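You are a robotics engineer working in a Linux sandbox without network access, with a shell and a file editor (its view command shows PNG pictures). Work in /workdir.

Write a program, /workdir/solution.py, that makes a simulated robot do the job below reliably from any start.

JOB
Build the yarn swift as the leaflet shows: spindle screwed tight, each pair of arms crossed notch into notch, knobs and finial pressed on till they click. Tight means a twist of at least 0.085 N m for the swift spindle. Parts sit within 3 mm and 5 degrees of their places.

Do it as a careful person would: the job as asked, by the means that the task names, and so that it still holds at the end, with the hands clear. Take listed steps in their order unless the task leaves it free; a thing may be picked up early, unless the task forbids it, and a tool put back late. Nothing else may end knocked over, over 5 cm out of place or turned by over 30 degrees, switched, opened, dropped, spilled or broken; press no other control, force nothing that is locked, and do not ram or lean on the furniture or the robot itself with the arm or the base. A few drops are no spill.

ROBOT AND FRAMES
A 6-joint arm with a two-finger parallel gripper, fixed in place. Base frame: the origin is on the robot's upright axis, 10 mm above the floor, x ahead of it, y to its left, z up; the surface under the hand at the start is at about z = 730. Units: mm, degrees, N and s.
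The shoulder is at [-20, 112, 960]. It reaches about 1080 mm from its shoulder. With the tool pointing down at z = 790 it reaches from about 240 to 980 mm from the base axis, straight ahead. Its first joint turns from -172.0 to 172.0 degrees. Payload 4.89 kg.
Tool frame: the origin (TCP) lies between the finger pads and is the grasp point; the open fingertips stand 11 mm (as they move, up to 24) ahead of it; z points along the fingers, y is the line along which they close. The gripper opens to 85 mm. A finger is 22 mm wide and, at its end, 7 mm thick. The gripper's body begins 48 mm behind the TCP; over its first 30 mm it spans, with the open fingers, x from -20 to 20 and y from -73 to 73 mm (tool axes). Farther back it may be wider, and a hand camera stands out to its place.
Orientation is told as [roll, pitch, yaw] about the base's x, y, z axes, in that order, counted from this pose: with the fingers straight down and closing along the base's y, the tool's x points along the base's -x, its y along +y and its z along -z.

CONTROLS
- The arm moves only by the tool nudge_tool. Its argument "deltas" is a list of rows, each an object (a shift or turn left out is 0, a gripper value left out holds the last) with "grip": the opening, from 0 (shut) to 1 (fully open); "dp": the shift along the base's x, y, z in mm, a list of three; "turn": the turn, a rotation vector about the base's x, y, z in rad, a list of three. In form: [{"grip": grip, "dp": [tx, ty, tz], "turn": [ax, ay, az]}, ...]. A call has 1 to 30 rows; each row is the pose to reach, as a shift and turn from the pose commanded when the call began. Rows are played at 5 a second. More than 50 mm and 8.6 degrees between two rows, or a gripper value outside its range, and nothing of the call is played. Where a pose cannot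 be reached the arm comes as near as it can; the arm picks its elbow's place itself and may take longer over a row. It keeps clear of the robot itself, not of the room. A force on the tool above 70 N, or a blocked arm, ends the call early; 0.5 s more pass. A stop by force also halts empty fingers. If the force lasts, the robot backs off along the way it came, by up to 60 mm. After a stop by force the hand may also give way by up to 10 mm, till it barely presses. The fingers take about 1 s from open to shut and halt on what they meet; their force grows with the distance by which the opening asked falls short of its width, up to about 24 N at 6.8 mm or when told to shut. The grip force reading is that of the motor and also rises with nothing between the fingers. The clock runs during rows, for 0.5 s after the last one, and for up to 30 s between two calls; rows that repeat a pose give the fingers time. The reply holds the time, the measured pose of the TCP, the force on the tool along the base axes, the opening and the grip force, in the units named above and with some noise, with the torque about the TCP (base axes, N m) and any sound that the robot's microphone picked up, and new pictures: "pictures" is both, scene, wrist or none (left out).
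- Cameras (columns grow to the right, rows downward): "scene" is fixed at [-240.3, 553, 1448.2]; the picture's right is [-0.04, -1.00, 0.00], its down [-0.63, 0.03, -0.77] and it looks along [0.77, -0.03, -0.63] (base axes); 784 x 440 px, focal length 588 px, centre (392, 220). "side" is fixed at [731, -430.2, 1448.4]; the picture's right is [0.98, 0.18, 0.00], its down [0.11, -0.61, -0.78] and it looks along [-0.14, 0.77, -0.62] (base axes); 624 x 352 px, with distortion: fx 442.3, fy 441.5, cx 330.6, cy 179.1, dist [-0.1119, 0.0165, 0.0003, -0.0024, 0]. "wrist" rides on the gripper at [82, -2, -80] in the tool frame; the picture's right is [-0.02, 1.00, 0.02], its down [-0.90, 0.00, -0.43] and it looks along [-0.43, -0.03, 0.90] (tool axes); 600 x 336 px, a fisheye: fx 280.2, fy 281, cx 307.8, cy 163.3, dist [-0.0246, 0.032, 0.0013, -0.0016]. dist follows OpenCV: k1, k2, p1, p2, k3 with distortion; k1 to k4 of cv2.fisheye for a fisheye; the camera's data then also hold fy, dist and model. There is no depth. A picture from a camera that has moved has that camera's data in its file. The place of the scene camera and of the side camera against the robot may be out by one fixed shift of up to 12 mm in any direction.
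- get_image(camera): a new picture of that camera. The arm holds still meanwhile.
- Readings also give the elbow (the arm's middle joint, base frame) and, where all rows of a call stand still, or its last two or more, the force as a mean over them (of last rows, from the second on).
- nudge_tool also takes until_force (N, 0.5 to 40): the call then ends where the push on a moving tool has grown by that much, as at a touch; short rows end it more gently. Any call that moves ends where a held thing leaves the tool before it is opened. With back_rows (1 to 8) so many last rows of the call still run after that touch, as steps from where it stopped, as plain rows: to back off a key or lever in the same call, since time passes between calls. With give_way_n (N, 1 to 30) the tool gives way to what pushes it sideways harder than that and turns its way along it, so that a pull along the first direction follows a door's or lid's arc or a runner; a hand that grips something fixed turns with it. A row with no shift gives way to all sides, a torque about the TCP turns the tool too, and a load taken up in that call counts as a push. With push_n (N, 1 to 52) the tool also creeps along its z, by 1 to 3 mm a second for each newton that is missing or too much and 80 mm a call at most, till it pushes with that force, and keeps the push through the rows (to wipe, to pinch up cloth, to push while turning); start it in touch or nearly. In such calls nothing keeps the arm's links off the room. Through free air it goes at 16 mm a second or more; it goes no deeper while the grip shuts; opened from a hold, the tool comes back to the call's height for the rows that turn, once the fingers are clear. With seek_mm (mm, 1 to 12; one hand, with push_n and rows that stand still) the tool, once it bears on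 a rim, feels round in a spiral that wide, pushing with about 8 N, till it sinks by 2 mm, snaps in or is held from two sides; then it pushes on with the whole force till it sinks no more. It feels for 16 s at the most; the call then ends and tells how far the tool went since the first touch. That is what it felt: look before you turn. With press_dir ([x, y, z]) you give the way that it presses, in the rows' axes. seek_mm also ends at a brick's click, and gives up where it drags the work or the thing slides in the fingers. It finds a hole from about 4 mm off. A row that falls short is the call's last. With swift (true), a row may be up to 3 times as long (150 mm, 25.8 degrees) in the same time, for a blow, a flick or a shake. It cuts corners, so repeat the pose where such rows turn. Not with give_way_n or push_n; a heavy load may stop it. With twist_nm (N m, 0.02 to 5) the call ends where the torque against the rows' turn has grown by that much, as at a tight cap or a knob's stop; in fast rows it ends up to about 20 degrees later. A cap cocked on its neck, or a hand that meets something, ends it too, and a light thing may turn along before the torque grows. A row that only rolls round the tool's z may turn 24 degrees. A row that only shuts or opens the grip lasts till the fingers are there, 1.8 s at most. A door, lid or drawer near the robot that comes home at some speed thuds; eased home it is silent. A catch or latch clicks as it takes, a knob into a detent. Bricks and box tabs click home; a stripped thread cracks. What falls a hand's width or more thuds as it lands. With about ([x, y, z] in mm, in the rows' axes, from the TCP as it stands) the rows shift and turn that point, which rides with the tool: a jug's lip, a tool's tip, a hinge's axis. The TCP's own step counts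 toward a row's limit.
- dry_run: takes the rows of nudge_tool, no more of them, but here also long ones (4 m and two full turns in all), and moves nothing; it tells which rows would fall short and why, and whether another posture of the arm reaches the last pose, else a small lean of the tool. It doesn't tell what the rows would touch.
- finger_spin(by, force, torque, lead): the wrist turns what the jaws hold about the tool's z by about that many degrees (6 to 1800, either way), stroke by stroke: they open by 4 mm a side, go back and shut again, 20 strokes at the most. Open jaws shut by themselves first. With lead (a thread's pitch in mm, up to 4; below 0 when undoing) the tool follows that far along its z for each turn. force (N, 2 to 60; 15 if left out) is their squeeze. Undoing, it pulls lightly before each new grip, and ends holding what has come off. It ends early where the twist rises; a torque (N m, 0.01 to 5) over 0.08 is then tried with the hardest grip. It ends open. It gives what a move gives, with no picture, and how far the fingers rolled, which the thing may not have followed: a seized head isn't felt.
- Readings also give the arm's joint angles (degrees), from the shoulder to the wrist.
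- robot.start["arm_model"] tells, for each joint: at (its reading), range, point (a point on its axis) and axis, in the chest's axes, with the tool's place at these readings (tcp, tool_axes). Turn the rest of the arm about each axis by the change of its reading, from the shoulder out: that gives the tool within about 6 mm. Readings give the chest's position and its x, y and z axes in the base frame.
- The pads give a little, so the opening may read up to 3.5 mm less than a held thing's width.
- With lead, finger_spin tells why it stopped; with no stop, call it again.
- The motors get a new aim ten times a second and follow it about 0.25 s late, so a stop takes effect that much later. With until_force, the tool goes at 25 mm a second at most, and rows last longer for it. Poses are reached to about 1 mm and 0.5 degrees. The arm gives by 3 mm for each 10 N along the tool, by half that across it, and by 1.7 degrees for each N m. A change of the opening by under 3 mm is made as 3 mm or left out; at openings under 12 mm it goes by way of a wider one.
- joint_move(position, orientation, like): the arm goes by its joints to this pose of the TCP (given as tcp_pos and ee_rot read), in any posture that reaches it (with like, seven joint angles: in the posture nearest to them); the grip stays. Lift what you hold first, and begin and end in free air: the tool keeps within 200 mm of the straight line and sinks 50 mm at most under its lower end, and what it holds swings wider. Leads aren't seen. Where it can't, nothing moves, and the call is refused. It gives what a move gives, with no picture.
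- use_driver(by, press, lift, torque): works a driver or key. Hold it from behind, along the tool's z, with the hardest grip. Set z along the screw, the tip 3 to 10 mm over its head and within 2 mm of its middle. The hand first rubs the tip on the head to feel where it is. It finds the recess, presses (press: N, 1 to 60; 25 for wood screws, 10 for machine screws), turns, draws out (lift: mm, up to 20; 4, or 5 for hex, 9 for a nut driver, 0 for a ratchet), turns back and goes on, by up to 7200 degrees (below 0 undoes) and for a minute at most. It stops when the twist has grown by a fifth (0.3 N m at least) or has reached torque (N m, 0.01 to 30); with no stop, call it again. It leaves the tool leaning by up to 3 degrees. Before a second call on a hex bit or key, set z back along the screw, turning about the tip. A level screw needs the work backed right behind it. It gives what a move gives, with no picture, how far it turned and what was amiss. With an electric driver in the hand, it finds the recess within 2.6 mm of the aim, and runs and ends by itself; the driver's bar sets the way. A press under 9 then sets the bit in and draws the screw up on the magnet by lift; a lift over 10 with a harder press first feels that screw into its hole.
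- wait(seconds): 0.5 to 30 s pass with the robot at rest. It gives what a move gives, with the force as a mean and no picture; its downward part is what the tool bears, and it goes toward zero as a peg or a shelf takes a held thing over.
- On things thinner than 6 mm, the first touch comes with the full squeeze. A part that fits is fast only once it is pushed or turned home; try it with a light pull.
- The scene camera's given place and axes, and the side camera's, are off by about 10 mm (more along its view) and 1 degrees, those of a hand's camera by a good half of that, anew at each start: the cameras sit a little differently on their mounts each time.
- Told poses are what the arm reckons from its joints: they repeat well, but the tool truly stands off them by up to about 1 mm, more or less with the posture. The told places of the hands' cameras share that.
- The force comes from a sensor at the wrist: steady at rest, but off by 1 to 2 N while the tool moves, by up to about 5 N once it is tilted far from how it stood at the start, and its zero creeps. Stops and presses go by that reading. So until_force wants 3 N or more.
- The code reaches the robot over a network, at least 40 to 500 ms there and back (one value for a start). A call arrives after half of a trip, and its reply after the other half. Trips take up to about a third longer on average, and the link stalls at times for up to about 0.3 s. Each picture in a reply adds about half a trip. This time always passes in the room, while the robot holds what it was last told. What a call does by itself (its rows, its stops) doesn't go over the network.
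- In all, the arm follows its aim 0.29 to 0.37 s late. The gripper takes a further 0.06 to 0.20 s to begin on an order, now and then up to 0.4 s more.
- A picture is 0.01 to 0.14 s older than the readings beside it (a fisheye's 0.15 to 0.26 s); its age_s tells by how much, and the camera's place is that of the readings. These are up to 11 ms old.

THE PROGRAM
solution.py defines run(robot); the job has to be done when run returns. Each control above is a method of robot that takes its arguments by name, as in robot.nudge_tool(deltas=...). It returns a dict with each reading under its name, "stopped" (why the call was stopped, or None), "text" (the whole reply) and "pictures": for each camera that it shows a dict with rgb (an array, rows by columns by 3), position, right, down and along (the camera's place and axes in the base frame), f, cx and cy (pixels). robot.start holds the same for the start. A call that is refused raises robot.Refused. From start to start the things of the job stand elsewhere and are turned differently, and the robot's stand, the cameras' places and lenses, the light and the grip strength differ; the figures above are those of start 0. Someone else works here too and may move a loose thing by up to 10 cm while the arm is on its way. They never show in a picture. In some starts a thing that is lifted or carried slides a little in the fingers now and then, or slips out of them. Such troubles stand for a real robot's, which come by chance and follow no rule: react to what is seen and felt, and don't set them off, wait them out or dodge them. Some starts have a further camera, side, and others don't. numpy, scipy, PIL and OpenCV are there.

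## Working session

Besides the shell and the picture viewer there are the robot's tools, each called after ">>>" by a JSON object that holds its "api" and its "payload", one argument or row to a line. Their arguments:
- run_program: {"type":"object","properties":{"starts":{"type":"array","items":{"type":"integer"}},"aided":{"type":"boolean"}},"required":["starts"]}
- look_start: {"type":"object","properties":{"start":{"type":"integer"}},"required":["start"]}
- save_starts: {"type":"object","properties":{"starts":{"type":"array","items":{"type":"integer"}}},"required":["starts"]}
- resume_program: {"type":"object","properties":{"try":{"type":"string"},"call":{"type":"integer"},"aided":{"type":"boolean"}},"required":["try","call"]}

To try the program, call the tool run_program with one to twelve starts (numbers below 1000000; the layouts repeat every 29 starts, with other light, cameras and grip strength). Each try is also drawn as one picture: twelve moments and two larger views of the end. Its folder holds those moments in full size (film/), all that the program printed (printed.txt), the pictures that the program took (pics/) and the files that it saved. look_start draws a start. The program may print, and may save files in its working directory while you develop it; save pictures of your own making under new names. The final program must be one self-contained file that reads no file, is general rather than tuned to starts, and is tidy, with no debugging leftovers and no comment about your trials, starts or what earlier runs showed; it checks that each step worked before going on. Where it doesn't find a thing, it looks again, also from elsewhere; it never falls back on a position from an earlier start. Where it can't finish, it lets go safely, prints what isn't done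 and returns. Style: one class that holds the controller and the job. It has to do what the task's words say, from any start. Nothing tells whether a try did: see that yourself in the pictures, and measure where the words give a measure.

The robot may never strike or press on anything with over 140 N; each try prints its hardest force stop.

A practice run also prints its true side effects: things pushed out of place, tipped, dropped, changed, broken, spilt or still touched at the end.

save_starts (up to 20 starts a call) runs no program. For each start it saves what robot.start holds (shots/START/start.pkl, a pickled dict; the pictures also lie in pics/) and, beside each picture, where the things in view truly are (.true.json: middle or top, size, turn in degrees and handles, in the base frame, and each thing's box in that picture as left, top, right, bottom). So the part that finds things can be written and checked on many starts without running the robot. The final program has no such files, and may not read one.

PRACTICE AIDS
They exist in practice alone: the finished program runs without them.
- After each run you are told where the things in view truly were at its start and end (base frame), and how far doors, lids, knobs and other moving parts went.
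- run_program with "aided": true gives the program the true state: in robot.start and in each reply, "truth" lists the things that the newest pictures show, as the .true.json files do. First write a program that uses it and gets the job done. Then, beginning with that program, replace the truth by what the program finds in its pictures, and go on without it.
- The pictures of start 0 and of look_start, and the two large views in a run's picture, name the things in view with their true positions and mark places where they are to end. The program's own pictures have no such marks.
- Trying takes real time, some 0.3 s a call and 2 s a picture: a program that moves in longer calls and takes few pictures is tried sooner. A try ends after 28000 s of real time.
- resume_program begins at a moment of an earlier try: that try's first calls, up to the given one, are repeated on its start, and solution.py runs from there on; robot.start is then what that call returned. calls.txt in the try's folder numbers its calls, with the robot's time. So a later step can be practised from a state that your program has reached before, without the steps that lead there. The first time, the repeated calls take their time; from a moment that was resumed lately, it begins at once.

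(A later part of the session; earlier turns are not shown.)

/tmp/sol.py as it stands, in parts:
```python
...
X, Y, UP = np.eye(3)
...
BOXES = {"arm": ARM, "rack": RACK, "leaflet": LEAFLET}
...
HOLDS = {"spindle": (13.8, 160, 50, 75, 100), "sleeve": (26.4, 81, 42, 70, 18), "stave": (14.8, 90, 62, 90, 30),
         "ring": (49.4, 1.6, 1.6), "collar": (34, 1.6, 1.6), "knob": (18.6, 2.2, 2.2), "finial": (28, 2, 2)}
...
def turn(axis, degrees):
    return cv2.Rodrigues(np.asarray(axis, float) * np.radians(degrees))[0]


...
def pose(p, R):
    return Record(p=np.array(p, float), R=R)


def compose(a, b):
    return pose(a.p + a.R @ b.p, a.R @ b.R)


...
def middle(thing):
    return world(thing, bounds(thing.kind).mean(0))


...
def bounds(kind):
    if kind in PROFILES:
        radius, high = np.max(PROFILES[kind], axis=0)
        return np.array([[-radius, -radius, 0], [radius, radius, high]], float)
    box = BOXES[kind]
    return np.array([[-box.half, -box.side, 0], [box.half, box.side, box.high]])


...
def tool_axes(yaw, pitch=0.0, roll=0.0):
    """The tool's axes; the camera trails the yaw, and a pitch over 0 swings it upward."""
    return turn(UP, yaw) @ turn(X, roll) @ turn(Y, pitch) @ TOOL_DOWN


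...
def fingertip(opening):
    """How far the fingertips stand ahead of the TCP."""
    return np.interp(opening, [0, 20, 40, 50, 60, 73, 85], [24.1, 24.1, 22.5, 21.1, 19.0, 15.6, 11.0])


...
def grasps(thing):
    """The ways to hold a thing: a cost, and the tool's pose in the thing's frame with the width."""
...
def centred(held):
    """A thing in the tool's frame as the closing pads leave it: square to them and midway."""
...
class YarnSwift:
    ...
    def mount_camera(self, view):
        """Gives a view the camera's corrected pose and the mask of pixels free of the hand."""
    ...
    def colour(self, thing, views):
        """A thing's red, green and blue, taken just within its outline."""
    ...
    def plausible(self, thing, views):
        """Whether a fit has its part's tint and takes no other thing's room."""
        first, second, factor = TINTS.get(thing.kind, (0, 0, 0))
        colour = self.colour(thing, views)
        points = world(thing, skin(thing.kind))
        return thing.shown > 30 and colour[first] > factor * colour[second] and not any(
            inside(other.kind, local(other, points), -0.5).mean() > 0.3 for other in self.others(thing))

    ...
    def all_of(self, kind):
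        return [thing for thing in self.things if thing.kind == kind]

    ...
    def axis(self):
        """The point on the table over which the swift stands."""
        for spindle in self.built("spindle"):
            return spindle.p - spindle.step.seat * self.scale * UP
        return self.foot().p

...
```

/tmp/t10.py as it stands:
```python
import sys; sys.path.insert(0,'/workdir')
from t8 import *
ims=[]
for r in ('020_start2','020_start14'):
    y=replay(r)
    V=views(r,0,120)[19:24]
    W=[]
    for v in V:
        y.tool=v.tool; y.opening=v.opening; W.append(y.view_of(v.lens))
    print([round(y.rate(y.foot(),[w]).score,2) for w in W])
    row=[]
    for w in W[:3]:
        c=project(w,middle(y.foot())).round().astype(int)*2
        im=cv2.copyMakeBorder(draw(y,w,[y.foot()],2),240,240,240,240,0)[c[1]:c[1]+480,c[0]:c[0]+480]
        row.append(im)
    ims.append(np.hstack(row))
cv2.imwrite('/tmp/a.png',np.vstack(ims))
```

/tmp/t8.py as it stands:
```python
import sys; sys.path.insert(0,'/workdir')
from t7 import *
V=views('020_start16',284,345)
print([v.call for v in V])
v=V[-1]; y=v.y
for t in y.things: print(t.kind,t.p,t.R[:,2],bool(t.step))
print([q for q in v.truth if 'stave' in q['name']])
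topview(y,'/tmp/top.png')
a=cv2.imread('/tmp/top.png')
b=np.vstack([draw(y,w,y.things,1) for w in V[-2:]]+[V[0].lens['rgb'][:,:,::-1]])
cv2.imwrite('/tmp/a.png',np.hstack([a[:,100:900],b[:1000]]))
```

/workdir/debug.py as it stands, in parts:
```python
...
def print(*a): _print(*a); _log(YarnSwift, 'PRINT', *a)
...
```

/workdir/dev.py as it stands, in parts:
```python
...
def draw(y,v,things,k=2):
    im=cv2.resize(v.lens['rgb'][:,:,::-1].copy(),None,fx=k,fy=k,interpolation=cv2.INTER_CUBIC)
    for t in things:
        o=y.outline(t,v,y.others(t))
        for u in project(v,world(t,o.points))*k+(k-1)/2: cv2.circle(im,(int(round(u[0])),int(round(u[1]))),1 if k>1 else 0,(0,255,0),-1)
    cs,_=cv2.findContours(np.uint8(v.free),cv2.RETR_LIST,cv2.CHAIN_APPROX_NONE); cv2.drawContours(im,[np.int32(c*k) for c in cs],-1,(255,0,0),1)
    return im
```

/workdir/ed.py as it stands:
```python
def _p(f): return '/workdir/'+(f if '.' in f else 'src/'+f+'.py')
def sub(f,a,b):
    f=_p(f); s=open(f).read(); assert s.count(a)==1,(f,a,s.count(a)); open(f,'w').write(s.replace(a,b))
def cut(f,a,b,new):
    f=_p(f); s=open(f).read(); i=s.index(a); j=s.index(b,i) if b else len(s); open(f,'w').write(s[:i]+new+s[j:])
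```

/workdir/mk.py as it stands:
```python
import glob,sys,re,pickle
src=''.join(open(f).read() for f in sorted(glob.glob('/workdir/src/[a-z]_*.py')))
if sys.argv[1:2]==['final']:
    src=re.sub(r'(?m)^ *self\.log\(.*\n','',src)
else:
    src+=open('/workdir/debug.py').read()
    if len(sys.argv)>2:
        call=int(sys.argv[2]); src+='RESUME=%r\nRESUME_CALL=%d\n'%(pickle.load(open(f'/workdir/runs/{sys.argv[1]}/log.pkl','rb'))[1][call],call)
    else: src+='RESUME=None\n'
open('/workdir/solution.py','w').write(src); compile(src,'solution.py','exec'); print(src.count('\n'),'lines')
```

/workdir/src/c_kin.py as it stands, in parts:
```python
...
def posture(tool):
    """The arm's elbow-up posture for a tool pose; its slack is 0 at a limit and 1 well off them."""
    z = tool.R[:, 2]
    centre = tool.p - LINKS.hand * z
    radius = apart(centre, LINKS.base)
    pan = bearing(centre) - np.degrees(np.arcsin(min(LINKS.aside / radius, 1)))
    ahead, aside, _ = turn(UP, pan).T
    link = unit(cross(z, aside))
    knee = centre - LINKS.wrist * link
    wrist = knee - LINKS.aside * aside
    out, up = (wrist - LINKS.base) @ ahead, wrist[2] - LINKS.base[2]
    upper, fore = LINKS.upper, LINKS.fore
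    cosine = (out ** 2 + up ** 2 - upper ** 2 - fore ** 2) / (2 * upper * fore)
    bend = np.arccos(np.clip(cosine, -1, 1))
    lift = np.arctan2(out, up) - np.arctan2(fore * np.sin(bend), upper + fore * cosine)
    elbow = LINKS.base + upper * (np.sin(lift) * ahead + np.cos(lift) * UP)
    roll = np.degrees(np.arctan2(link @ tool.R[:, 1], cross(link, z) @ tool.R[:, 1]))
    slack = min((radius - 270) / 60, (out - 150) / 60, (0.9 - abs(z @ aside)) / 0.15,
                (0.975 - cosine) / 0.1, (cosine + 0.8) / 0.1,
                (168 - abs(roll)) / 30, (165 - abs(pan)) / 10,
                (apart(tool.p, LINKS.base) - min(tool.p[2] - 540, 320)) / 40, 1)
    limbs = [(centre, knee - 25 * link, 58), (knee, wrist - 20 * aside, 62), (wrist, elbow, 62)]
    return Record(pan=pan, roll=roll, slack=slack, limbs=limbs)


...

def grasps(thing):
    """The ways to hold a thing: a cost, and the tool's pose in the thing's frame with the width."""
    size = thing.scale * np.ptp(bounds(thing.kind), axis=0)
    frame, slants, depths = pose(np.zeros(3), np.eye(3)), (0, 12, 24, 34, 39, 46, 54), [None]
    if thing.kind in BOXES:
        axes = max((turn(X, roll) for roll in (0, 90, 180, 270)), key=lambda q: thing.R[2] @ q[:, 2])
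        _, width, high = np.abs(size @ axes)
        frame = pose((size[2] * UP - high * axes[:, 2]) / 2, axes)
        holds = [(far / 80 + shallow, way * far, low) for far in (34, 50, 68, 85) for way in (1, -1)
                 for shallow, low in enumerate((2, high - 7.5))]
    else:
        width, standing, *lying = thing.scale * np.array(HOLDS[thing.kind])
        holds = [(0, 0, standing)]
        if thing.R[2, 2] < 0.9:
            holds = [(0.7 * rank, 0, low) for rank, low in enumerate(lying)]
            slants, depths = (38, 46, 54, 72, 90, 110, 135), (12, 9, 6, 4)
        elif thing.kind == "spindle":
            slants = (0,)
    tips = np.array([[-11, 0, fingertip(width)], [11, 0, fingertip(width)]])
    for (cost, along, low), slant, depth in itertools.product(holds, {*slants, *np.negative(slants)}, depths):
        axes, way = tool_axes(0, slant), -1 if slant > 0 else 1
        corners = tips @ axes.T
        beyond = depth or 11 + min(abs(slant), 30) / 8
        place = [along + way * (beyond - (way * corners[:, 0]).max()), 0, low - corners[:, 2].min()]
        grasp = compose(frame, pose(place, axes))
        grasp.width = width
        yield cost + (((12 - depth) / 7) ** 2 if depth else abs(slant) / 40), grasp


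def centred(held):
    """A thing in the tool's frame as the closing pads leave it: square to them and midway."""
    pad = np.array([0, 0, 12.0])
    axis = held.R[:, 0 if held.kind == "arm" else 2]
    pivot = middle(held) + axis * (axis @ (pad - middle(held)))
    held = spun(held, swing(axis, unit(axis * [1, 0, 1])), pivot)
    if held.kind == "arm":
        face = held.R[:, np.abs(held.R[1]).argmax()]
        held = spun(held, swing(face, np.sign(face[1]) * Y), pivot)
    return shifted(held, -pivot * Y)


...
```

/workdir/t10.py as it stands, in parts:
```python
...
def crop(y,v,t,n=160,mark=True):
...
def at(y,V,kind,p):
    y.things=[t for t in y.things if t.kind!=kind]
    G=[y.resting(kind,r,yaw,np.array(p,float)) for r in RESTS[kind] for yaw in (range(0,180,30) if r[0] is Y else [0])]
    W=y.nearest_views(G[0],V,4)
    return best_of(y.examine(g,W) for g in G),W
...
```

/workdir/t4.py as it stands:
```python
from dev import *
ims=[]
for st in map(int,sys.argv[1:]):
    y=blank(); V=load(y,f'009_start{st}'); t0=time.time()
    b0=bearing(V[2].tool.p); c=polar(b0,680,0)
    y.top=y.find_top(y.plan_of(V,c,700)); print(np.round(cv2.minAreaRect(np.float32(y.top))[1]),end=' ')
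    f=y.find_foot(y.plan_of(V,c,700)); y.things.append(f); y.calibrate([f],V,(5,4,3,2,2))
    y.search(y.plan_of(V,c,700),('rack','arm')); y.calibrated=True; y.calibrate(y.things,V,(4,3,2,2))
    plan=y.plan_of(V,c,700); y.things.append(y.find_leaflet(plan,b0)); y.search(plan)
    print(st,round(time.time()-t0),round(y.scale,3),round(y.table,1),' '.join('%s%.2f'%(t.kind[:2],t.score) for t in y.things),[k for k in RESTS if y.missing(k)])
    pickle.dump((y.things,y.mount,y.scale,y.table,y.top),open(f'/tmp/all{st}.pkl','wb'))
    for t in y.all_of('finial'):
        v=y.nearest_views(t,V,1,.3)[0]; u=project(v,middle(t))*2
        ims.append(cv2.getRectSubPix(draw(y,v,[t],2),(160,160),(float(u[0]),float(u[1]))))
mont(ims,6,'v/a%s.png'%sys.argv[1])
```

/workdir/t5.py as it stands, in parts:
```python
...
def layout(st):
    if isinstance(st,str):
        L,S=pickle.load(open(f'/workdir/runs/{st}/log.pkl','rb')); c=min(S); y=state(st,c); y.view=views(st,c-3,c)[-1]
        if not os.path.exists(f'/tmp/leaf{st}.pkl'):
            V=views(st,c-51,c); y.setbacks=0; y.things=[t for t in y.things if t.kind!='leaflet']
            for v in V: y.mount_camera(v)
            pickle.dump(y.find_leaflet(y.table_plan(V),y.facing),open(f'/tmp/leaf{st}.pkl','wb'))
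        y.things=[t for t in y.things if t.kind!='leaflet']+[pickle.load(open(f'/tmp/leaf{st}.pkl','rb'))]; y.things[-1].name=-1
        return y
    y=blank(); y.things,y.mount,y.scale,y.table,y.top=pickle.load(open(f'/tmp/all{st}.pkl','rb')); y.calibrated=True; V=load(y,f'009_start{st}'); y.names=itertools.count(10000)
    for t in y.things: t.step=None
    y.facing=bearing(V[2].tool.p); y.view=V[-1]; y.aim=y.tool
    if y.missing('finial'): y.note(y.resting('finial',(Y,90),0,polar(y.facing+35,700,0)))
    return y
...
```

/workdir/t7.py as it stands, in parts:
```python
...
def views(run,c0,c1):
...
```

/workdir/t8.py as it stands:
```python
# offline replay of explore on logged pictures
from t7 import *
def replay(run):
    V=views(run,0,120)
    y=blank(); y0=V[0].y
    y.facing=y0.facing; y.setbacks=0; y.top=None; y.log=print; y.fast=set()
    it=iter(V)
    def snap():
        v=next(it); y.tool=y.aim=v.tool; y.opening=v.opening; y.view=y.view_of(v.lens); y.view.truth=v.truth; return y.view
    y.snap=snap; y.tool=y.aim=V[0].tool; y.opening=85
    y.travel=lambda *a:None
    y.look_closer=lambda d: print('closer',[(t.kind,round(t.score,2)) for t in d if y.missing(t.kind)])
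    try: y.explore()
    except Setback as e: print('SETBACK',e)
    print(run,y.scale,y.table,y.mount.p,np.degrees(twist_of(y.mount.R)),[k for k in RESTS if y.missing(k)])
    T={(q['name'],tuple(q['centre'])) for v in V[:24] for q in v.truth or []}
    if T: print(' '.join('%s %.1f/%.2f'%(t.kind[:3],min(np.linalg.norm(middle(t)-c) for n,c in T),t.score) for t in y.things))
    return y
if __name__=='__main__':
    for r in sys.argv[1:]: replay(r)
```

```bash
cd /workdir && cat > /tmp/e.py <<'EOF'
import sys; sys.path.insert(0,'/workdir')
from ed import *
cut('c_kin','def grasps(thing):','def centred(','''def grasps(thing):
    """The ways to hold a thing: a cost, and the tool's pose in the thing's frame with the width.

    A bite is a cost, the tool's slant, and how far the fingertips reach past the thing's axis.
    """
    size = thing.scale * np.ptp(bounds(thing.kind), axis=0)
    frame = pose(np.zeros(3), np.eye(3))
    bites = [(slant / 40, slant, 11 + min(slant, 30) / 8) for slant in (0, 12, 24, 34, 39, 45)]
    if thing.kind in BOXES:
        axes = max((turn(X, roll) for roll in (0, 90, 180, 270)), key=lambda q: thing.R[2] @ q[:, 2])
        _, width, high = np.abs(size @ axes)
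        frame = pose((size[2] * UP - high * axes[:, 2]) / 2, axes)
        holds = [(far / 80 + shallow, way * far, low) for far in (34, 50, 68, 85) for way in (1, -1)
                 for shallow, low in enumerate((2, high - 7.5))]
    else:
        width, standing, *lying = thing.scale * np.array(HOLDS[thing.kind])
        holds = [(0, 0, standing)]
        bites += [(2.5, slant, 7) for slant in (34, 39, 45)]
        if thing.R[2, 2] < 0.9:
            holds = [(0.7 * rank, 0, low) for rank, low in enumerate(lying)]
            bites = [(((12 - depth) / 7) ** 2, slant, depth)
                     for slant in (38, 46, 54, 72, 90, 110, 135) for depth in (12, 9, 6, 4)]
        elif thing.kind == "spindle":
            bites = bites[:1]
    tips = np.array([[-11, 0, fingertip(width)], [11, 0, fingertip(width)]])
    for (cost, along, low), (further, slant, depth), way in itertools.product(holds, bites, (1, -1)):
        axes = tool_axes(0, -way * slant)
        corners = tips @ axes.T
        place = [along + way * (depth - (way * corners[:, 0]).max()), 0, low - corners[:, 2].min()]
        grasp = compose(frame, pose(place, axes))
        grasp.width = width
        if slant or way > 0:
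            yield cost + further, grasp


''')
sub('c_kin','(0.975 - cosine) / 0.1','(0.985 - cosine) / 0.11')
EOF
python3 /tmp/e.py; export OMP_NUM_THREADS=1 OPENBLAS_NUM_THREADS=1; (timeout 570 python3 t5.py 025_start{44,54,55,57,52,33,35} 024_start17 024_start21 > /tmp/o1 2>&1 &  (python3 t4.py 1 6 10 13 18 19 22; timeout 300 python3 t5.py 1 10 13 18 19 22) > /tmp/o2 2>&1; wait); cat /tmp/o1 /tmp/o2
```

```text
025_start44 44 r833 yaw 0 (3s) sp:39/54 sp:0/0 ri:38/39 ar:12/12 ar:0/0 sl:11/12 st:23/24 kn:39/39 st:0/0 st:0/0 st:0/0 ar:0/0 ar:0/0 kn:24/24 kn:0/0 kn:12/12 kn:0/0 | co:0/0 fi:44/46 ra:0/0 slid184/29 P0 P0 P0 P0 ra:0/0 slid184/29 fi:0/0 | co:0/0 fi:0/0 P0
025_start54 32 r863 yaw 36 (9s) sp:49/46 sp:0/0 ri:38/39 ar:0/0 ar:0/0 sl:23/24 st:24/24 st:0/0 st:0/0 st:23/24 ar:0/0 ar:24/24 kn:24/24 kn:12/12 kn:0/0 kn:24/24 | co:12/12 fi:0/0 fi:44/46 ra:0/0 slid73/7 P0 P0 P0 P0 ra:0/0 slid73/7 fi:0/0 | co:11/12 fi:12/12 P12
025_start55 39 r867 yaw -36 (10s) kn:24/24g4 sp:47/46 sp:0/0 ri:38/39 ar:0/0g4 ar:0/0 sl:11/11 st:24/24 st:0/0 st:23/24 st:0/0 ar:0/0 ar:0/0 kn:24/24 kn:0/0 kn:24/24 kn:0/0 | co:12/12 fi:19/20 fi:44/46 ra:0/0 slid120/1 P0 P0 P0 P0 ra:0/0 slid120/1 fi:0/0 | co:12/12 fi:12/12 P12
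025_start57 47 r669 yaw -45 (7s) sp:16/16 sp:47/46 sp:0/0 ri:38/39 ar:0/0 ar:0/0 sl:0/0 st:0/0 st:0/0 st:0/0 st:0/0 ar:0/0g5 ar:0/0 kn:0/0 kn:0/0 kn:0/0 kn:34/34 | co:11/12 fi:29/18g2 fi:36/54 ra:12/12 slid42/34 P0 P0 P0 P0 ra:12/12 slid42/34 fi:11/12 | co:12/11 fi:0/0 P0
025_start52 59 r733 yaw 0 (17s) sp:47/45 sp:0/0 ri:23/24 ri:39/38 ar:0/0 ar:0/0g4 sl:11/11 st:0/0 st:0/0 st:0/0 st:0/0 ar:0/0 ar:0/0 kn:12/11 kn:24/24 kn:12/12 kn:0/0 | co:24/24 fi:35/54 ra:12/12 slid40/31 P0 P0 P0 P0 ra:12/12 slid40/31 fi:12/12 | co:24/24 fi:0/0 P0
025_start33 53 r701 yaw 0 (11s) kn:24/24 sp:39/54 sp:0/0 ri:38/39 ar:0/0 ar:0/0 sl:0/0 st:0/0 st:0/0 st:0/0 st:11/12 ar:0/0 ar:0/0 kn:0/0 kn:11/12 kn:0/0 kn:0/0 | co:0/0 fi:19/20 fi:36/54 ra:11/11 slid63/37 P0 P0 P0 P0 ra:11/11 slid63/37 fi:0/0 | co:0/0 fi:0/0 P0
025_start35 53 r683 yaw -45 (12s) fi:0/0 sp:39/54 sp:0/0 ri:38/39 ar:0/0 ar:24/24 sl:0/0 st:0/0 st:0/0 st:0/0 st:0/0 ar:0/0 ar:0/0 kn:11/12 kn:0/0 kn:11/12 kn:0/0 | co:12/12 fi:44/46 ra:0/0 slid61/13 P0 P0 P0 P0 ra:0/0 slid61/13 fi:0/0 | co:0/0 fi:0/0 P0
024_start17 57 r783 yaw 26 (28s) kn:0/0 fi:52/38 sp:41/54 sp:0/0 ri:39/39 ar:0/0 ar:0/0 sl:0/0 st:12/12 st:0/0 st:0/0 st:0/0 ar:0/0g4 ar:12/12 kn:12/12 kn:0/0 kn:24/24 kn:0/0 | co:11/12 fi:12/12 ra:11/11 slid28/22 P0 P0 P0 P0 ra:11/11 slid28/22 fi:12/12 | co:12/12 fi:0/0 P0
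024_start21 20 r694 yaw 18 (0s) sp:47/46 sp:0/0 ri:11/12 ri:39/39 ar:0/0 ar:0/0 sl:0/0 st:0/0 st:0/0 st:0/0 st:0/0 ar:0/0 ar:0/0 kn:0/0 kn:0/0 kn:0/0 kn:12/11 | co:11/12 fi:44/46 ra:0/0 slid36/29 P0 P0 P0 P0 ra:0/0 slid36/29 fi:0/0 | co:12/12 fi:0/0 P0
[1042. 1420.] 1 32 0.917 749.6 fo0.69 ra0.80 ar0.80 ar0.80 ar0.77 ar0.77 le0.71 sp0.68 sl0.81 st0.78 st0.74 st0.72 st0.67 ri0.83 co0.76 kn0.77 kn0.76 kn0.75 kn0.71 fi0.46 []
[ 932. 1412.] 6 33 0.956 740.8 fo0.48 ra0.79 ar0.80 ar0.79 ar0.79 ar0.79 le0.74 sp0.59 sl0.77 st0.79 st0.78 st0.76 st0.72 ri0.77 co0.78 kn0.83 kn0.81 kn0.81 kn0.78 fi0.80 []
[1055. 1391.] 10 35 1.003 728.6 fo0.43 ra0.74 ar0.77 ar0.76 ar0.71 ar0.62 le0.68 sp0.54 sl0.71 st0.78 st0.76 st0.74 st0.71 ri0.76 co0.79 kn0.82 kn0.79 kn0.76 kn0.74 fi0.68 []
[ 945. 1416.] 13 35 1.066 743.6 fo0.66 ra0.85 ar0.86 ar0.83 ar0.81 ar0.75 le0.77 sp0.74 sl0.80 st0.81 st0.77 st0.75 st0.70 ri0.84 co0.86 kn0.90 kn0.90 kn0.90 kn0.87 fi0.77 []
[1015. 1434.] 18 33 0.954 744.5 fo0.47 ra0.61 ar0.84 ar0.82 ar0.81 ar0.81 le0.77 sp0.67 sl0.78 st0.78 st0.75 st0.75 st0.72 ri0.79 co0.76 kn0.85 kn0.85 kn0.82 kn0.80 fi0.73 []
[ 937. 1416.] 19 33 0.987 747.1 fo0.62 ra0.69 ar0.81 ar0.78 ar0.77 ar0.76 le0.72 sp0.58 sl0.85 st0.83 st0.80 st0.78 st0.75 ri0.82 co0.84 kn0.91 kn0.85 kn0.84 kn0.83 fi0.72 []
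[ 920. 1396.] 22 34 1.069 740.2 fo0.60 ra0.67 ar0.79 ar0.77 ar0.76 ar0.74 le0.76 sp0.50 sl0.82 st0.79 st0.78 st0.74 st0.74 ri0.81 co0.73 kn0.76 kn0.74 kn0.71 kn0.67 fi0.79 []
1 43 r748 yaw -45 (14s) sp:3/3 sp:47/46 sp:0/0 ri:38/39 ar:0/0 ar:0/0 sl:0/0 st:0/0 fi:37/54g2 st:0/0 st:0/0 st:0/0 ar:0/0 ar:0/0 kn:11/12 kn:0/0 kn:0/0 kn:0/0 | co:0/0 fi:0/0 ra:0/0 slid67/28 P0 P0 P0 P0 ra:0/0 slid67/28 fi:0/0 | co:0/0 fi:0/0 P0
10 28 r670 yaw 18 (6s) fi:35/54 sp:47/46 sp:0/0 ri:39/39 ar:0/0 ar:0/0 sl:0/0 st:0/0 st:0/0 st:0/0 st:0/0 ar:1/0 ar:0/0 kn:0/0 kn:0/0 kn:12/12 kn:12/12 | co:11/12 fi:0/0 ra:0/0 slid24/36 P0 P0 P0 P0 ra:0/0 slid24/36 fi:0/0 | co:12/12 fi:0/0 P0
13 34 r785 yaw -27 (1s) sp:1/3 sp:47/46 sp:0/0 ri:38/39 ar:0/0 ar:0/0 sl:11/12 st:12/12 st:0/0 st:0/0 st:11/12 ar:0/0 ar:0/0 kn:12/12 kn:0/0 kn:12/12 kn:0/0 | co:12/12 fi:44/46 ra:23/23 slid42/66 P0 P0 P0 P0 ra:23/23 slid42/66 fi:0/0 | co:12/11 fi:0/0 P0
18 32 r724 yaw 18 (3s) sp:47/46 sp:0/0 ri:38/39 ar:0/0 ar:0/0 sl:0/0 st:0/0 st:0/0 st:0/0 st:0/0 ar:0/0 ar:0/0 kn:0/0 kn:0/0 kn:0/0 kn:0/0 | co:0/0 fi:0/0 fi:44/46 ra:0/0 slid143/20 P0 P0 P0 P0 ra:0/0 slid143/20 fi:0/0 | co:0/0 fi:0/0 P0
19 76 r672 yaw -27 (15s) sp:41/54 sp:0/0 ri:38/39 ar:0/0 ar:0/0 sl:0/0 st:0/0 st:0/0 st:0/0 st:0/0 ar:0/0 ar:0/0 kn:11/12 kn:24/24 kn:0/0 kn:12/11 | co:12/12 fi:44/46 ra:12/12 slid32/27 P0 P0 P0 P0 ra:12/12 slid32/27 fi:12/12 | co:12/12 fi:0/0 P0
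22 28 r798 yaw -27 (6s) sp:39/54 sp:0/0 ri:38/39 ar:0/0g4 ar:0/0 sl:11/12 st:11/11 st:0/0 st:0/0 st:0/0 ar:0/0 ar:0/0 kn:24/24 kn:0/0 kn:12/12 kn:0/0 | co:11/12 fi:0/0 fi:37/54 ra:0/0 slid51/9 P0 P0 P0 P0 ra:0/0 slid51/9 fi:12/12 | co:12/12 fi:0/0 P0
```

```bash
cd /workdir; python3 mk.py; cp -r src /tmp/src_run026
```

```text
2126 lines
```

>>> {"api": "run_program", "payload": {
  "starts": [73,84,82,46,30,86,65,42]
}}

```text
start 73: the program ran to its end; ended at 1929 s after 664 calls; force stops 0; side effects: none; picture: runs/026_start73/film.png
truly, at the start (base frame, mm): 
truly, at the end (base frame, mm): stone foot middle [753.0, 465.0, 769.0], turned 44.0 degrees; bearing ring middle [753.0, 465.0, 815.0], turned -119.0 degrees; cross arm middle [753.0, 466.0, 947.0], turned 128.0 degrees; cross arm middle [753.0, 466.0, 828.0], turned 36.0 degrees; cross arm middle [753.0, 466.0, 828.0], turned 129.0 degrees; cross arm middle [753.0, 466.0, 947.0], turned 36.0 degrees; cane sleeve middle [752.0, 466.0, 888.0], turned 46.0 degrees; cane stave middle [830.0, 369.0, 895.0], turned 176.0 degrees; cane stave middle [853.0, 538.0, 895.0], turned 25.0 degrees; cane stave middle [653.0, 394.0, 895.0], turned -69.0 degrees; cane stave middle [676.0, 562.0, 895.0], turned 118.0 degrees; top collar middle [752.0, 464.0, 962.0], turned 121.0 degrees; swift spindle middle [753.0, 465.0, 882.0], turned -84.0 degrees; stave knob middle [653.0, 394.0, 968.0], turned -101.0 degrees; stave knob middle [853.0, 538.0, 968.0], turned 141.0 degrees; stave knob middle [830.0, 369.0, 968.0], turned -171.0 degrees
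The swift is built.

start 84: the program ran to its end; ended at 2032 s after 698 calls; force stops 0; side effects: none; picture: runs/026_start84/film.png
truly, at the start (base frame, mm): 
truly, at the end (base frame, mm): stone foot middle [725.0, 558.0, 759.0], turned 53.0 degrees; bearing ring middle [725.0, 558.0, 805.0], turned -55.0 degrees; cross arm middle [725.0, 559.0, 818.0], turned -85.0 degrees; cross arm middle [725.0, 559.0, 817.0], turned 2.0 degrees; cross arm middle [725.0, 559.0, 934.0], turned 95.0 degrees; cross arm middle [725.0, 559.0, 934.0], turned 2.0 degrees; cane sleeve middle [725.0, 559.0, 876.0], turned -123.0 degrees; cane stave middle [605.0, 554.0, 883.0], turned -76.0 degrees; cane stave middle [846.0, 564.0, 883.0], turned -100.0 degrees; cane stave middle [715.0, 679.0, 883.0], turned 34.0 degrees; cane stave middle [737.0, 438.0, 883.0], turned 95.0 degrees; top collar middle [724.0, 558.0, 949.0], turned -23.0 degrees; swift spindle middle [725.0, 558.0, 870.0], turned -48.0 degrees; stave knob middle [737.0, 438.0, 954.0], turned -74.0 degrees; stave knob middle [605.0, 554.0, 954.0], turned -155.0 degrees; stave knob middle [846.0, 564.0, 955.0], turned 87.0 degrees
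Setback: stopped in row 6: the held thing left the tool; the commanded pose is now the measured one.
Setback: the arm is no longer where it was seen.
The swift is built.

start 82: the program ran to its end; ended at 1903 s after 641 calls; force stops 0; side effects: none; picture: runs/026_start82/film.png
truly, at the start (base frame, mm): 
truly, at the end (base frame, mm): stone foot middle [430.0, 360.0, 758.0], turned -114.0 degrees; bearing ring middle [431.0, 360.0, 805.0], turned -86.0 degrees; cross arm middle [431.0, 361.0, 818.0], turned -89.0 degrees; cross arm middle [431.0, 361.0, 818.0], turned -1.0 degrees; cross arm middle [431.0, 360.0, 939.0], turned -89.0 degrees; cross arm middle [430.0, 361.0, 939.0], turned -1.0 degrees; cane sleeve middle [431.0, 360.0, 879.0], turned 140.0 degrees; cane stave middle [433.0, 236.0, 886.0], turned -101.0 degrees; cane stave middle [428.0, 485.0, 886.0], turned -59.0 degrees; cane stave middle [555.0, 358.0, 886.0], turned 22.0 degrees; cane stave middle [306.0, 364.0, 886.0], turned -6.0 degrees; top collar middle [430.0, 361.0, 954.0], turned -122.0 degrees; swift spindle middle [430.0, 360.0, 873.0], turned -178.0 degrees; stave knob middle [306.0, 364.0, 960.0], turned 176.0 degrees; stave knob middle [433.0, 236.0, 960.0], turned 94.0 degrees; stave knob middle [428.0, 485.0, 960.0], turned 80.0 degrees
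The swift is built.

start 46: the program ran to its end; ended at 2164 s after 695 calls; force stops 0; side effects: none; picture: runs/026_start46/film.png
truly, at the start (base frame, mm): stone foot middle [747.0, 378.0, 761.0], turned -142.0 degrees; bearing ring middle [611.0, 251.0, 741.0], turned 87.0 degrees; cross arm middle [790.0, 193.0, 746.0], turned 35.0 degrees; cross arm middle [754.0, 107.0, 746.0], turned 32.0 degrees; cross arm middle [970.0, 142.0, 746.0], turned 27.0 degrees; cross arm middle [1037.0, 109.0, 746.0], turned 23.0 degrees; cane sleeve middle [364.0, 352.0, 788.0], turned -10.0 degrees; cane stave middle [537.0, 437.0, 817.0], turned 64.0 degrees; cane stave middle [588.0, 472.0, 817.0], turned -50.0 degrees; cane stave middle [639.0, 508.0, 817.0], turned -146.0 degrees; cane stave middle [690.0, 543.0, 817.0], turned 155.0 degrees; top collar middle [458.0, 457.0, 743.0], turned 116.0 degrees; swift spindle middle [517.0, 628.0, 750.0], turned -82.0 degrees; stave knob middle [577.0, 206.0, 747.0], turned 128.0 degrees; stave knob middle [756.0, 549.0, 747.0], turned 13.0 degrees; stave knob middle [547.0, 348.0, 747.0], turned 81.0 degrees
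truly, at the end (base frame, mm): stone foot middle [747.0, 378.0, 761.0], turned -142.0 degrees; bearing ring middle [748.0, 379.0, 808.0], turned 180.0 degrees; cross arm middle [748.0, 378.0, 822.0], turned 141.0 degrees; cross arm middle [748.0, 378.0, 822.0], turned -127.0 degrees; cross arm middle [748.0, 378.0, 944.0], turned -38.0 degrees; cross arm middle [748.0, 378.0, 944.0], turned -127.0 degrees; cane sleeve middle [748.0, 378.0, 883.0], turned -113.0 degrees; cane stave middle [673.0, 277.0, 890.0], turned -71.0 degrees; cane stave middle [650.0, 457.0, 890.0], turned -163.0 degrees; cane stave middle [848.0, 299.0, 890.0], turned -75.0 degrees; cane stave middle [825.0, 479.0, 890.0], turned -31.0 degrees; top collar middle [747.0, 378.0, 960.0], turned -103.0 degrees; swift spindle middle [747.0, 378.0, 877.0], turned -46.0 degrees; stave knob middle [650.0, 457.0, 966.0], turned 54.0 degrees; stave knob middle [673.0, 277.0, 966.0], turned -147.0 degrees; stave knob middle [847.0, 299.0, 966.0], turned 163.0 degrees
Setback: the arm is no longer where it was seen.
The swift is built.

start 30: the program ran to its end; ended at 3111 s after 1101 calls; force stops 0; side effects: none; picture: runs/026_start30/film.png
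truly, at the start (base frame, mm): 
truly, at the end (base frame, mm): stone foot middle [687.0, 416.0, 765.0], turned 162.0 degrees; bearing ring middle [688.0, 415.0, 807.0], turned 80.0 degrees; cross arm middle [687.0, 416.0, 819.0], turned 168.0 degrees; cross arm middle [687.0, 416.0, 819.0], turned -102.0 degrees; cross arm middle [687.0, 416.0, 928.0], turned -12.0 degrees; cross arm middle [687.0, 416.0, 928.0], turned 78.0 degrees; cane sleeve middle [687.0, 416.0, 874.0], turned 137.0 degrees; cane stave middle [664.0, 306.0, 880.0], turned 10.0 degrees; cane stave middle [576.0, 438.0, 880.0], turned -39.0 degrees; cane stave middle [710.0, 526.0, 880.0], turned -92.0 degrees; cane stave middle [798.0, 393.0, 880.0], turned 160.0 degrees; top collar middle [559.0, 603.0, 767.0], turned -126.0 degrees; swift spindle middle [687.0, 416.0, 868.0], turned -166.0 degrees; stave knob middle [664.0, 305.0, 948.0], turned 119.0 degrees; stave knob middle [711.0, 527.0, 948.0], turned 21.0 degrees; stave knob middle [798.0, 393.0, 948.0], turned 70.0 degrees
Setback: stopped in row 4: the held thing left the tool; the commanded pose is now the measured one.
Setback: stopped in row 6: the held thing left the tool; the commanded pose is now the measured one.
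Setback: stopped in row 5: the held thing left the tool; the commanded pose is now the measured one.
Setback: no finial is to be seen.
Setback: no finial is to be seen.
Setback: no finial is to be seen.
lace)
  File "solution.py", line 1520, in choose
    self.hunt(place.kind)
    ~~~~~~~~~^^^^^^^^^^^^
  File "solution.py", line 2058, in g
    r = f(self, *a, **k)
  File "solution.py", line 1360, in hunt
    self.look_closer(self.search(self.table_plan(self.survey(aside, slant))))
                                                 ~~~~~~~~~~~^^^^^^^^^^^^^^
  File "solution.py", line 1303, in survey
    views.append(self.snap())
                 ~~~~~~~~~^^
  File "solution.py", line 2058, in g
    r = f(self, *a, **k)
  File "solution.py", line 698, in snap
    self.view = self.view_of(self.robot.get_image(camera="wrist")["pictures"]["wrist"])
                             ~~~~~~~~~~~~~~~~~~~~^^^^^^^^^^^^^^^^
  File "solution.py", line 2048, in f
    if YarnSwift.calls > LIMIT: raise KeyError('call limit')
                                ^^^^^^^^^^^^^^^^^^^^^^^^^^^^
KeyError: 'call limit'

start 86: the program ran to its end; ended at 2242 s after 818 calls; force stops 0; side effects: none; picture: runs/026_start86/film.png
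truly, at the start (base frame, mm): 
truly, at the end (base frame, mm): stone foot middle [484.0, 519.0, 759.0], turned 3.0 degrees; bearing ring middle [484.0, 520.0, 807.0], turned 68.0 degrees; cross arm middle [484.0, 519.0, 943.0], turned 99.0 degrees; cross arm middle [484.0, 519.0, 943.0], turned -174.0 degrees; cross arm middle [484.0, 520.0, 820.0], turned -81.0 degrees; cross arm middle [484.0, 520.0, 820.0], turned -174.0 degrees; cane sleeve middle [483.0, 519.0, 882.0], turned -35.0 degrees; cane stave middle [504.0, 394.0, 889.0], turned 97.0 degrees; cane stave middle [611.0, 533.0, 889.0], turned -5.0 degrees; cane stave middle [357.0, 507.0, 889.0], turned -48.0 degrees; cane stave middle [464.0, 645.0, 889.0], turned -148.0 degrees; top collar middle [484.0, 519.0, 959.0], turned -99.0 degrees; swift spindle middle [484.0, 519.0, 876.0], turned -14.0 degrees; stave knob middle [357.0, 507.0, 965.0], turned -135.0 degrees; stave knob middle [611.0, 533.0, 965.0], turned -50.0 degrees; stave knob middle [464.0, 645.0, 965.0], turned -95.0 degrees
Setback: stopped in row 6: the held thing left the tool; the commanded pose is now the measured one.
Setback: stopped in row 6: the held thing left the tool; the commanded pose is now the measured one.
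Setback: the arm fell short of its aim.
Setback: the arm fell short of its aim.
Setback: stopped in row 5: the held thing left the tool; the commanded pose is now the measured one.
Setback: the finial can't be set down as it is held.
The swift is built.

start 65: the program ran to its end; ended at 2121 s after 715 calls; force stops 0; side effects: none; picture: runs/026_start65/film.png
truly, at the start (base frame, mm): 
truly, at the end (base frame, mm): stone foot middle [564.0, 619.0, 767.0], turned 47.0 degrees; bearing ring middle [565.0, 619.0, 816.0], turned 166.0 degrees; cross arm middle [565.0, 619.0, 830.0], turned -32.0 degrees; cross arm middle [565.0, 619.0, 830.0], turned 61.0 degrees; cross arm middle [565.0, 619.0, 956.0], turned -31.0 degrees; cross arm middle [565.0, 619.0, 956.0], turned -119.0 degrees; cane sleeve middle [565.0, 619.0, 893.0], turned 149.0 degrees; cane stave middle [454.0, 687.0, 900.0], turned 175.0 degrees; cane stave middle [502.0, 505.0, 900.0], turned -43.0 degrees; cane stave middle [676.0, 551.0, 900.0], turned -55.0 degrees; cane stave middle [627.0, 734.0, 900.0], turned -26.0 degrees; top collar middle [563.0, 619.0, 972.0], turned 140.0 degrees; swift spindle middle [564.0, 619.0, 887.0], turned 134.0 degrees; stave knob middle [627.0, 734.0, 978.0], turned -51.0 degrees; stave knob middle [502.0, 505.0, 978.0], turned 94.0 degrees; stave knob middle [454.0, 687.0, 978.0], turned -32.0 degrees
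Setback: stopped in row 4: the held thing left the tool; the commanded pose is now the measured one.
The swift is built.

start 42: the program ran to its end; ended at 1920 s after 576 calls; force stops 0; side effects: none; picture: runs/026_start42/film.png
truly, at the start (base frame, mm): 
truly, at the end (base frame, mm): stone foot middle [649.0, 520.0, 768.0], turned -124.0 degrees; bearing ring middle [649.0, 519.0, 817.0], turned -110.0 degrees; cross arm middle [649.0, 520.0, 831.0], turned 68.0 degrees; cross arm middle [649.0, 520.0, 831.0], turned -22.0 degrees; cross arm middle [649.0, 520.0, 957.0], turned 68.0 degrees; cross arm middle [649.0, 520.0, 957.0], turned -22.0 degrees; cane sleeve middle [648.0, 520.0, 894.0], turned 55.0 degrees; cane stave middle [697.0, 641.0, 901.0], turned -35.0 degrees; cane stave middle [601.0, 399.0, 901.0], turned 69.0 degrees; cane stave middle [528.0, 568.0, 901.0], turned 107.0 degrees; cane stave middle [770.0, 471.0, 901.0], turned -121.0 degrees; top collar middle [473.0, 603.0, 771.0], turned 15.0 degrees; swift spindle middle [649.0, 520.0, 888.0], turned 170.0 degrees; stave knob middle [528.0, 568.0, 980.0], turned 100.0 degrees; stave knob middle [601.0, 399.0, 980.0], turned 36.0 degrees; stave knob middle [697.0, 641.0, 980.0], turned -78.0 degrees
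Setback: the fingers met something over the arm.
Setback: the rack has no free way.
Setback: the rack has no free way.
Setback: the rack has no free way.
Setback: the rack has no free way.
Setback: the rack has no free way.
Setback: the rack has no free way.
Setback: the rack has no free way.
Setback: the rack has no free way.
Not done: knobs pressed on, prop cleared away, collar, finial pressed on
```

```bash
cd /workdir; cat > lg.sh <<'EOF'
grep -v -E "STEP|descend|inhand|confirm|sighting|\] press|\] spin|axis err" runs/$1/log.txt | sed 's/; the commanded pose is now the measured one//' | cut -c1-${2:-170}
EOF
sh lg.sh 026_start30 | tail -42; echo; sh lg.sh 026_start42 | tail -16
```

```text
[521] PRINT Setback: stopped in row 5: the held thing left the tool.
[530] closer ['finial'] ['fin(562,515,755.8)0.40', 'fin(566,514,754.8)0.33', 'fin(563,515,760.5)0.31', 'fin(739,287,755.9)0.28']
[554] pick col(498,288,748.6)0.78 lean 0 grasp [ 0.    0.   24.66] gap 9.0
[568] HUNT finial
[607] closer ['finial'] ['fin(248,989,755.8)0.37', 'fin(252,993,755.8)0.33', 'fin(825,190,760.4)0.32', 'fin(827,190,755.8)0.30']
[654] closer ['finial'] ['fin(729,744,755.9)0.36', 'fin(729,749,755.9)0.35', 'fin(726,755,755.8)0.31', 'fin(829,191,755.8)0.28']
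[701] closer ['finial'] ['fin(729,745,755.9)0.38', 'fin(723,757,755.8)0.30', 'fin(829,187,755.8)0.30', 'fin(830,511,755.8)0.27']
[710] PRINT Setback: no finial is to be seen.
[725] HUNT finial
[764] closer ['finial'] ['fin(825,190,760.5)0.34', 'fin(828,191,754.7)0.29', 'fin(829,187,755.8)0.29', 'fin(252,993,755.8)0.28']
[810] closer ['finial'] ['fin(729,746,755.8)0.35', 'fin(730,750,755.9)0.35', 'fin(726,755,755.8)0.32', 'fin(826,192,755.8)0.30']
[856] closer ['finial'] ['fin(829,188,755.8)0.30', 'fin(720,754,755.8)0.26', 'fin(830,512,755.8)0.26', 'fin(379,650,755.8)0.26']
[865] PRINT Setback: no finial is to be seen.
[880] HUNT finial
[919] closer ['finial'] ['fin(136,285,755.8)0.53', 'fin(247,989,755.8)0.38', 'fin(251,992,755.8)0.36', 'fin(828,190,755.8)0.33']
[968] closer ['finial'] ['fin(730,748,755.8)0.36', 'fin(823,186,755.8)0.33', 'fin(824,188,755.8)0.29', 'fin(733,762,755.9)0.27']
[1015] closer ['finial'] ['fin(237,979,755.8)0.29', 'fin(829,188,755.8)0.29', 'fin(298,1028,754.8)0.29', 'fin(285,1015,755.8)0.29']
[1024] PRINT Setback: no finial is to be seen.
[1040] HUNT finial
[1079] closer ['finial'] ['fin(136,285,755.8)0.53', 'fin(829,194,755.8)0.31', 'fin(827,189,755.8)0.29', 'fin(827,189,760.5)0.28']
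[1101] PRINT lace)
  File "solution.py", line 1520, in choose
    self.hunt(place.kind)
    ~~~~~~~~~^^^^^^^^^^^^
  File "solution.py", line 2058, in g
    r = f(self, *a, **k)
  File "solution.py", line 1360, in hunt
    self.look_closer(self.search(self.table_plan(self.survey(aside, slant))))
                                                 ~~~~~~~~~~~^^^^^^^^^^^^^^
  File "solution.py", line 1303, in survey
    views.append(self.snap())
                 ~~~~~~~~~^^
  File "solution.py", line 2058, in g
    r = f(self, *a, **k)
  File "solution.py", line 698, in snap
    self.view = self.view_of(self.robot.get_image(camera="wrist")["pictures"]["wrist"])
                             ~~~~~~~~~~~~~~~~~~~~^^^^^^^^^^^^^^^^
  File "solution.py", line 2048, in f
    if YarnSwift.calls > LIMIT: raise KeyError('call limit')
                                ^^^^^^^^^^^^^^^^^^^^^^^^^^^^
KeyError: 'call limit'


[493] prop 182.37 32.17
[493] PRINT Setback: the rack has no free way.
[503] prop 182.46 32.28
[503] PRINT Setback: the rack has no free way.
[513] prop 182.44 32.43
[513] PRINT Setback: the rack has no free way.
[523] prop 182.52 32.36
[523] PRINT Setback: the rack has no free way.
[534] prop 182.28 32.45
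[534] PRINT Setback: the rack has no free way.
[544] prop 182.42 32.64
[544] PRINT Setback: the rack has no free way.
[554] prop 182.28 32.52
[554] PRINT Setback: the rack has no free way.
[565] pick fin(472,602,797.9)0.88 lean 12 grasp [-3.11  0.   27.22] gap 9.0
[576] PRINT Not done: knobs pressed on, prop cleared away, collar, finial pressed on
```

View /workdir/runs/026_start30/film.png

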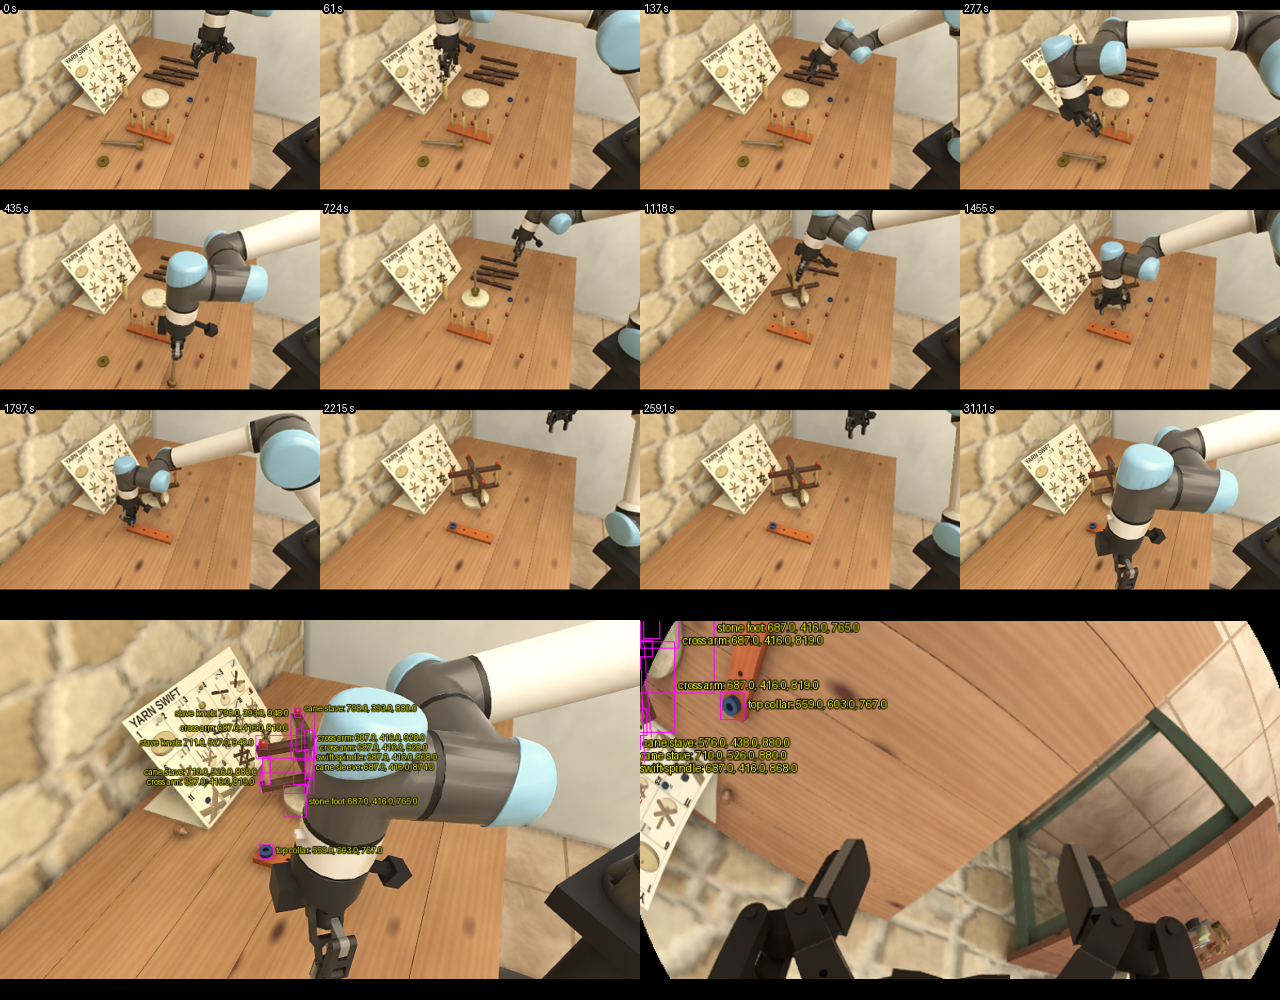

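```bash
cd /workdir; sh lg.sh 026_start30 330 | head -8; cat > t12.py <<'EOF'
from t10 import *
rows=[]
for run,c0,c1,p in (('026_start30',0,60,(729,745)),('026_start30',654,660,(729,745)),('026_start30',614,654,(729,745)),('026_start30',880,930,(136,285))):
    V=views(run,c0,c1); y=V[-1].y
    for v in V: y.mount_camera(v)
    t,W=at(y,V,'finial',p); print(t.score,t.shown,y.colour(t,W),middle(t),y.plausible(t,W),len(W)); W=(W*4)[:4]
    rows.append(np.hstack([crop(y,v,t,mark=m) for v in W for m in (True,False)]))
V=views('026_start30',655,659); y=V[-1].y
rows.append(cv2.copyMakeBorder(np.hstack([draw(y,v,y.all_of('leaflet'),1) for v in V[:2]]),0,0,0,80,0))
cv2.imwrite('/tmp/a.png',np.vstack(rows))
EOF
python3 t12.py
```

```text
[50] close foot 0.73
[50] closer ['finial'] ['fin(741,742,755.8)0.40', 'fin(741,742,755.8)0.40', 'fin(461,762,755.8)0.32', 'fin(741,741,760.5)0.31']
[59] scale 0.9242 742.9 [  5.07   7.56 -11.  ] [-0.54  0.14 -0.47] missing ['finial'] foot [687.81 415.47 742.93] 753 fo0.62 ar0.75 ar0.74 ar0.69 ar0.66 ri0.80 co0.70 kn0.78 kn0.76 kn0.76 kn0.70 le0.64 ra0.74 sp0.57 sl0.76 st0.78 st0.77 st0.74 st0.71
[67] pick spi(502,680,755.3)0.72 lean 4 grasp [-12.1    0.    57.21] gap 9.0
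[73] !! nudge_tool None stopped in row 4: the held thing left the tool
[74] PRINT Setback: stopped in row 4: the held thing left the tool.
[83] closer ['finial'] ['fin(717,756,754.8)0.41', 'fin(626,558,755.8)0.40', 'fin(628,569,754.8)0.33', 'fin(534,515,755.9)0.32']
[104] pick spi(439,700,755.6)0.68 lean 4 grasp [-12.1    0.    57.21] gap 9.0
0.30435824299314135 270 [97. 69. 50.] [729.05 747.19 755.85] True 4
0.24764559681645962 141 [94. 66. 46.] [728.14 745.84 754.78] True 2
0.379175136965247 248 [121.  86.  61.] [729.37 743.96 755.87] True 4
0.2491011768243588 182 [208. 189. 161.] [132.26 287.63 760.44] False 4
```

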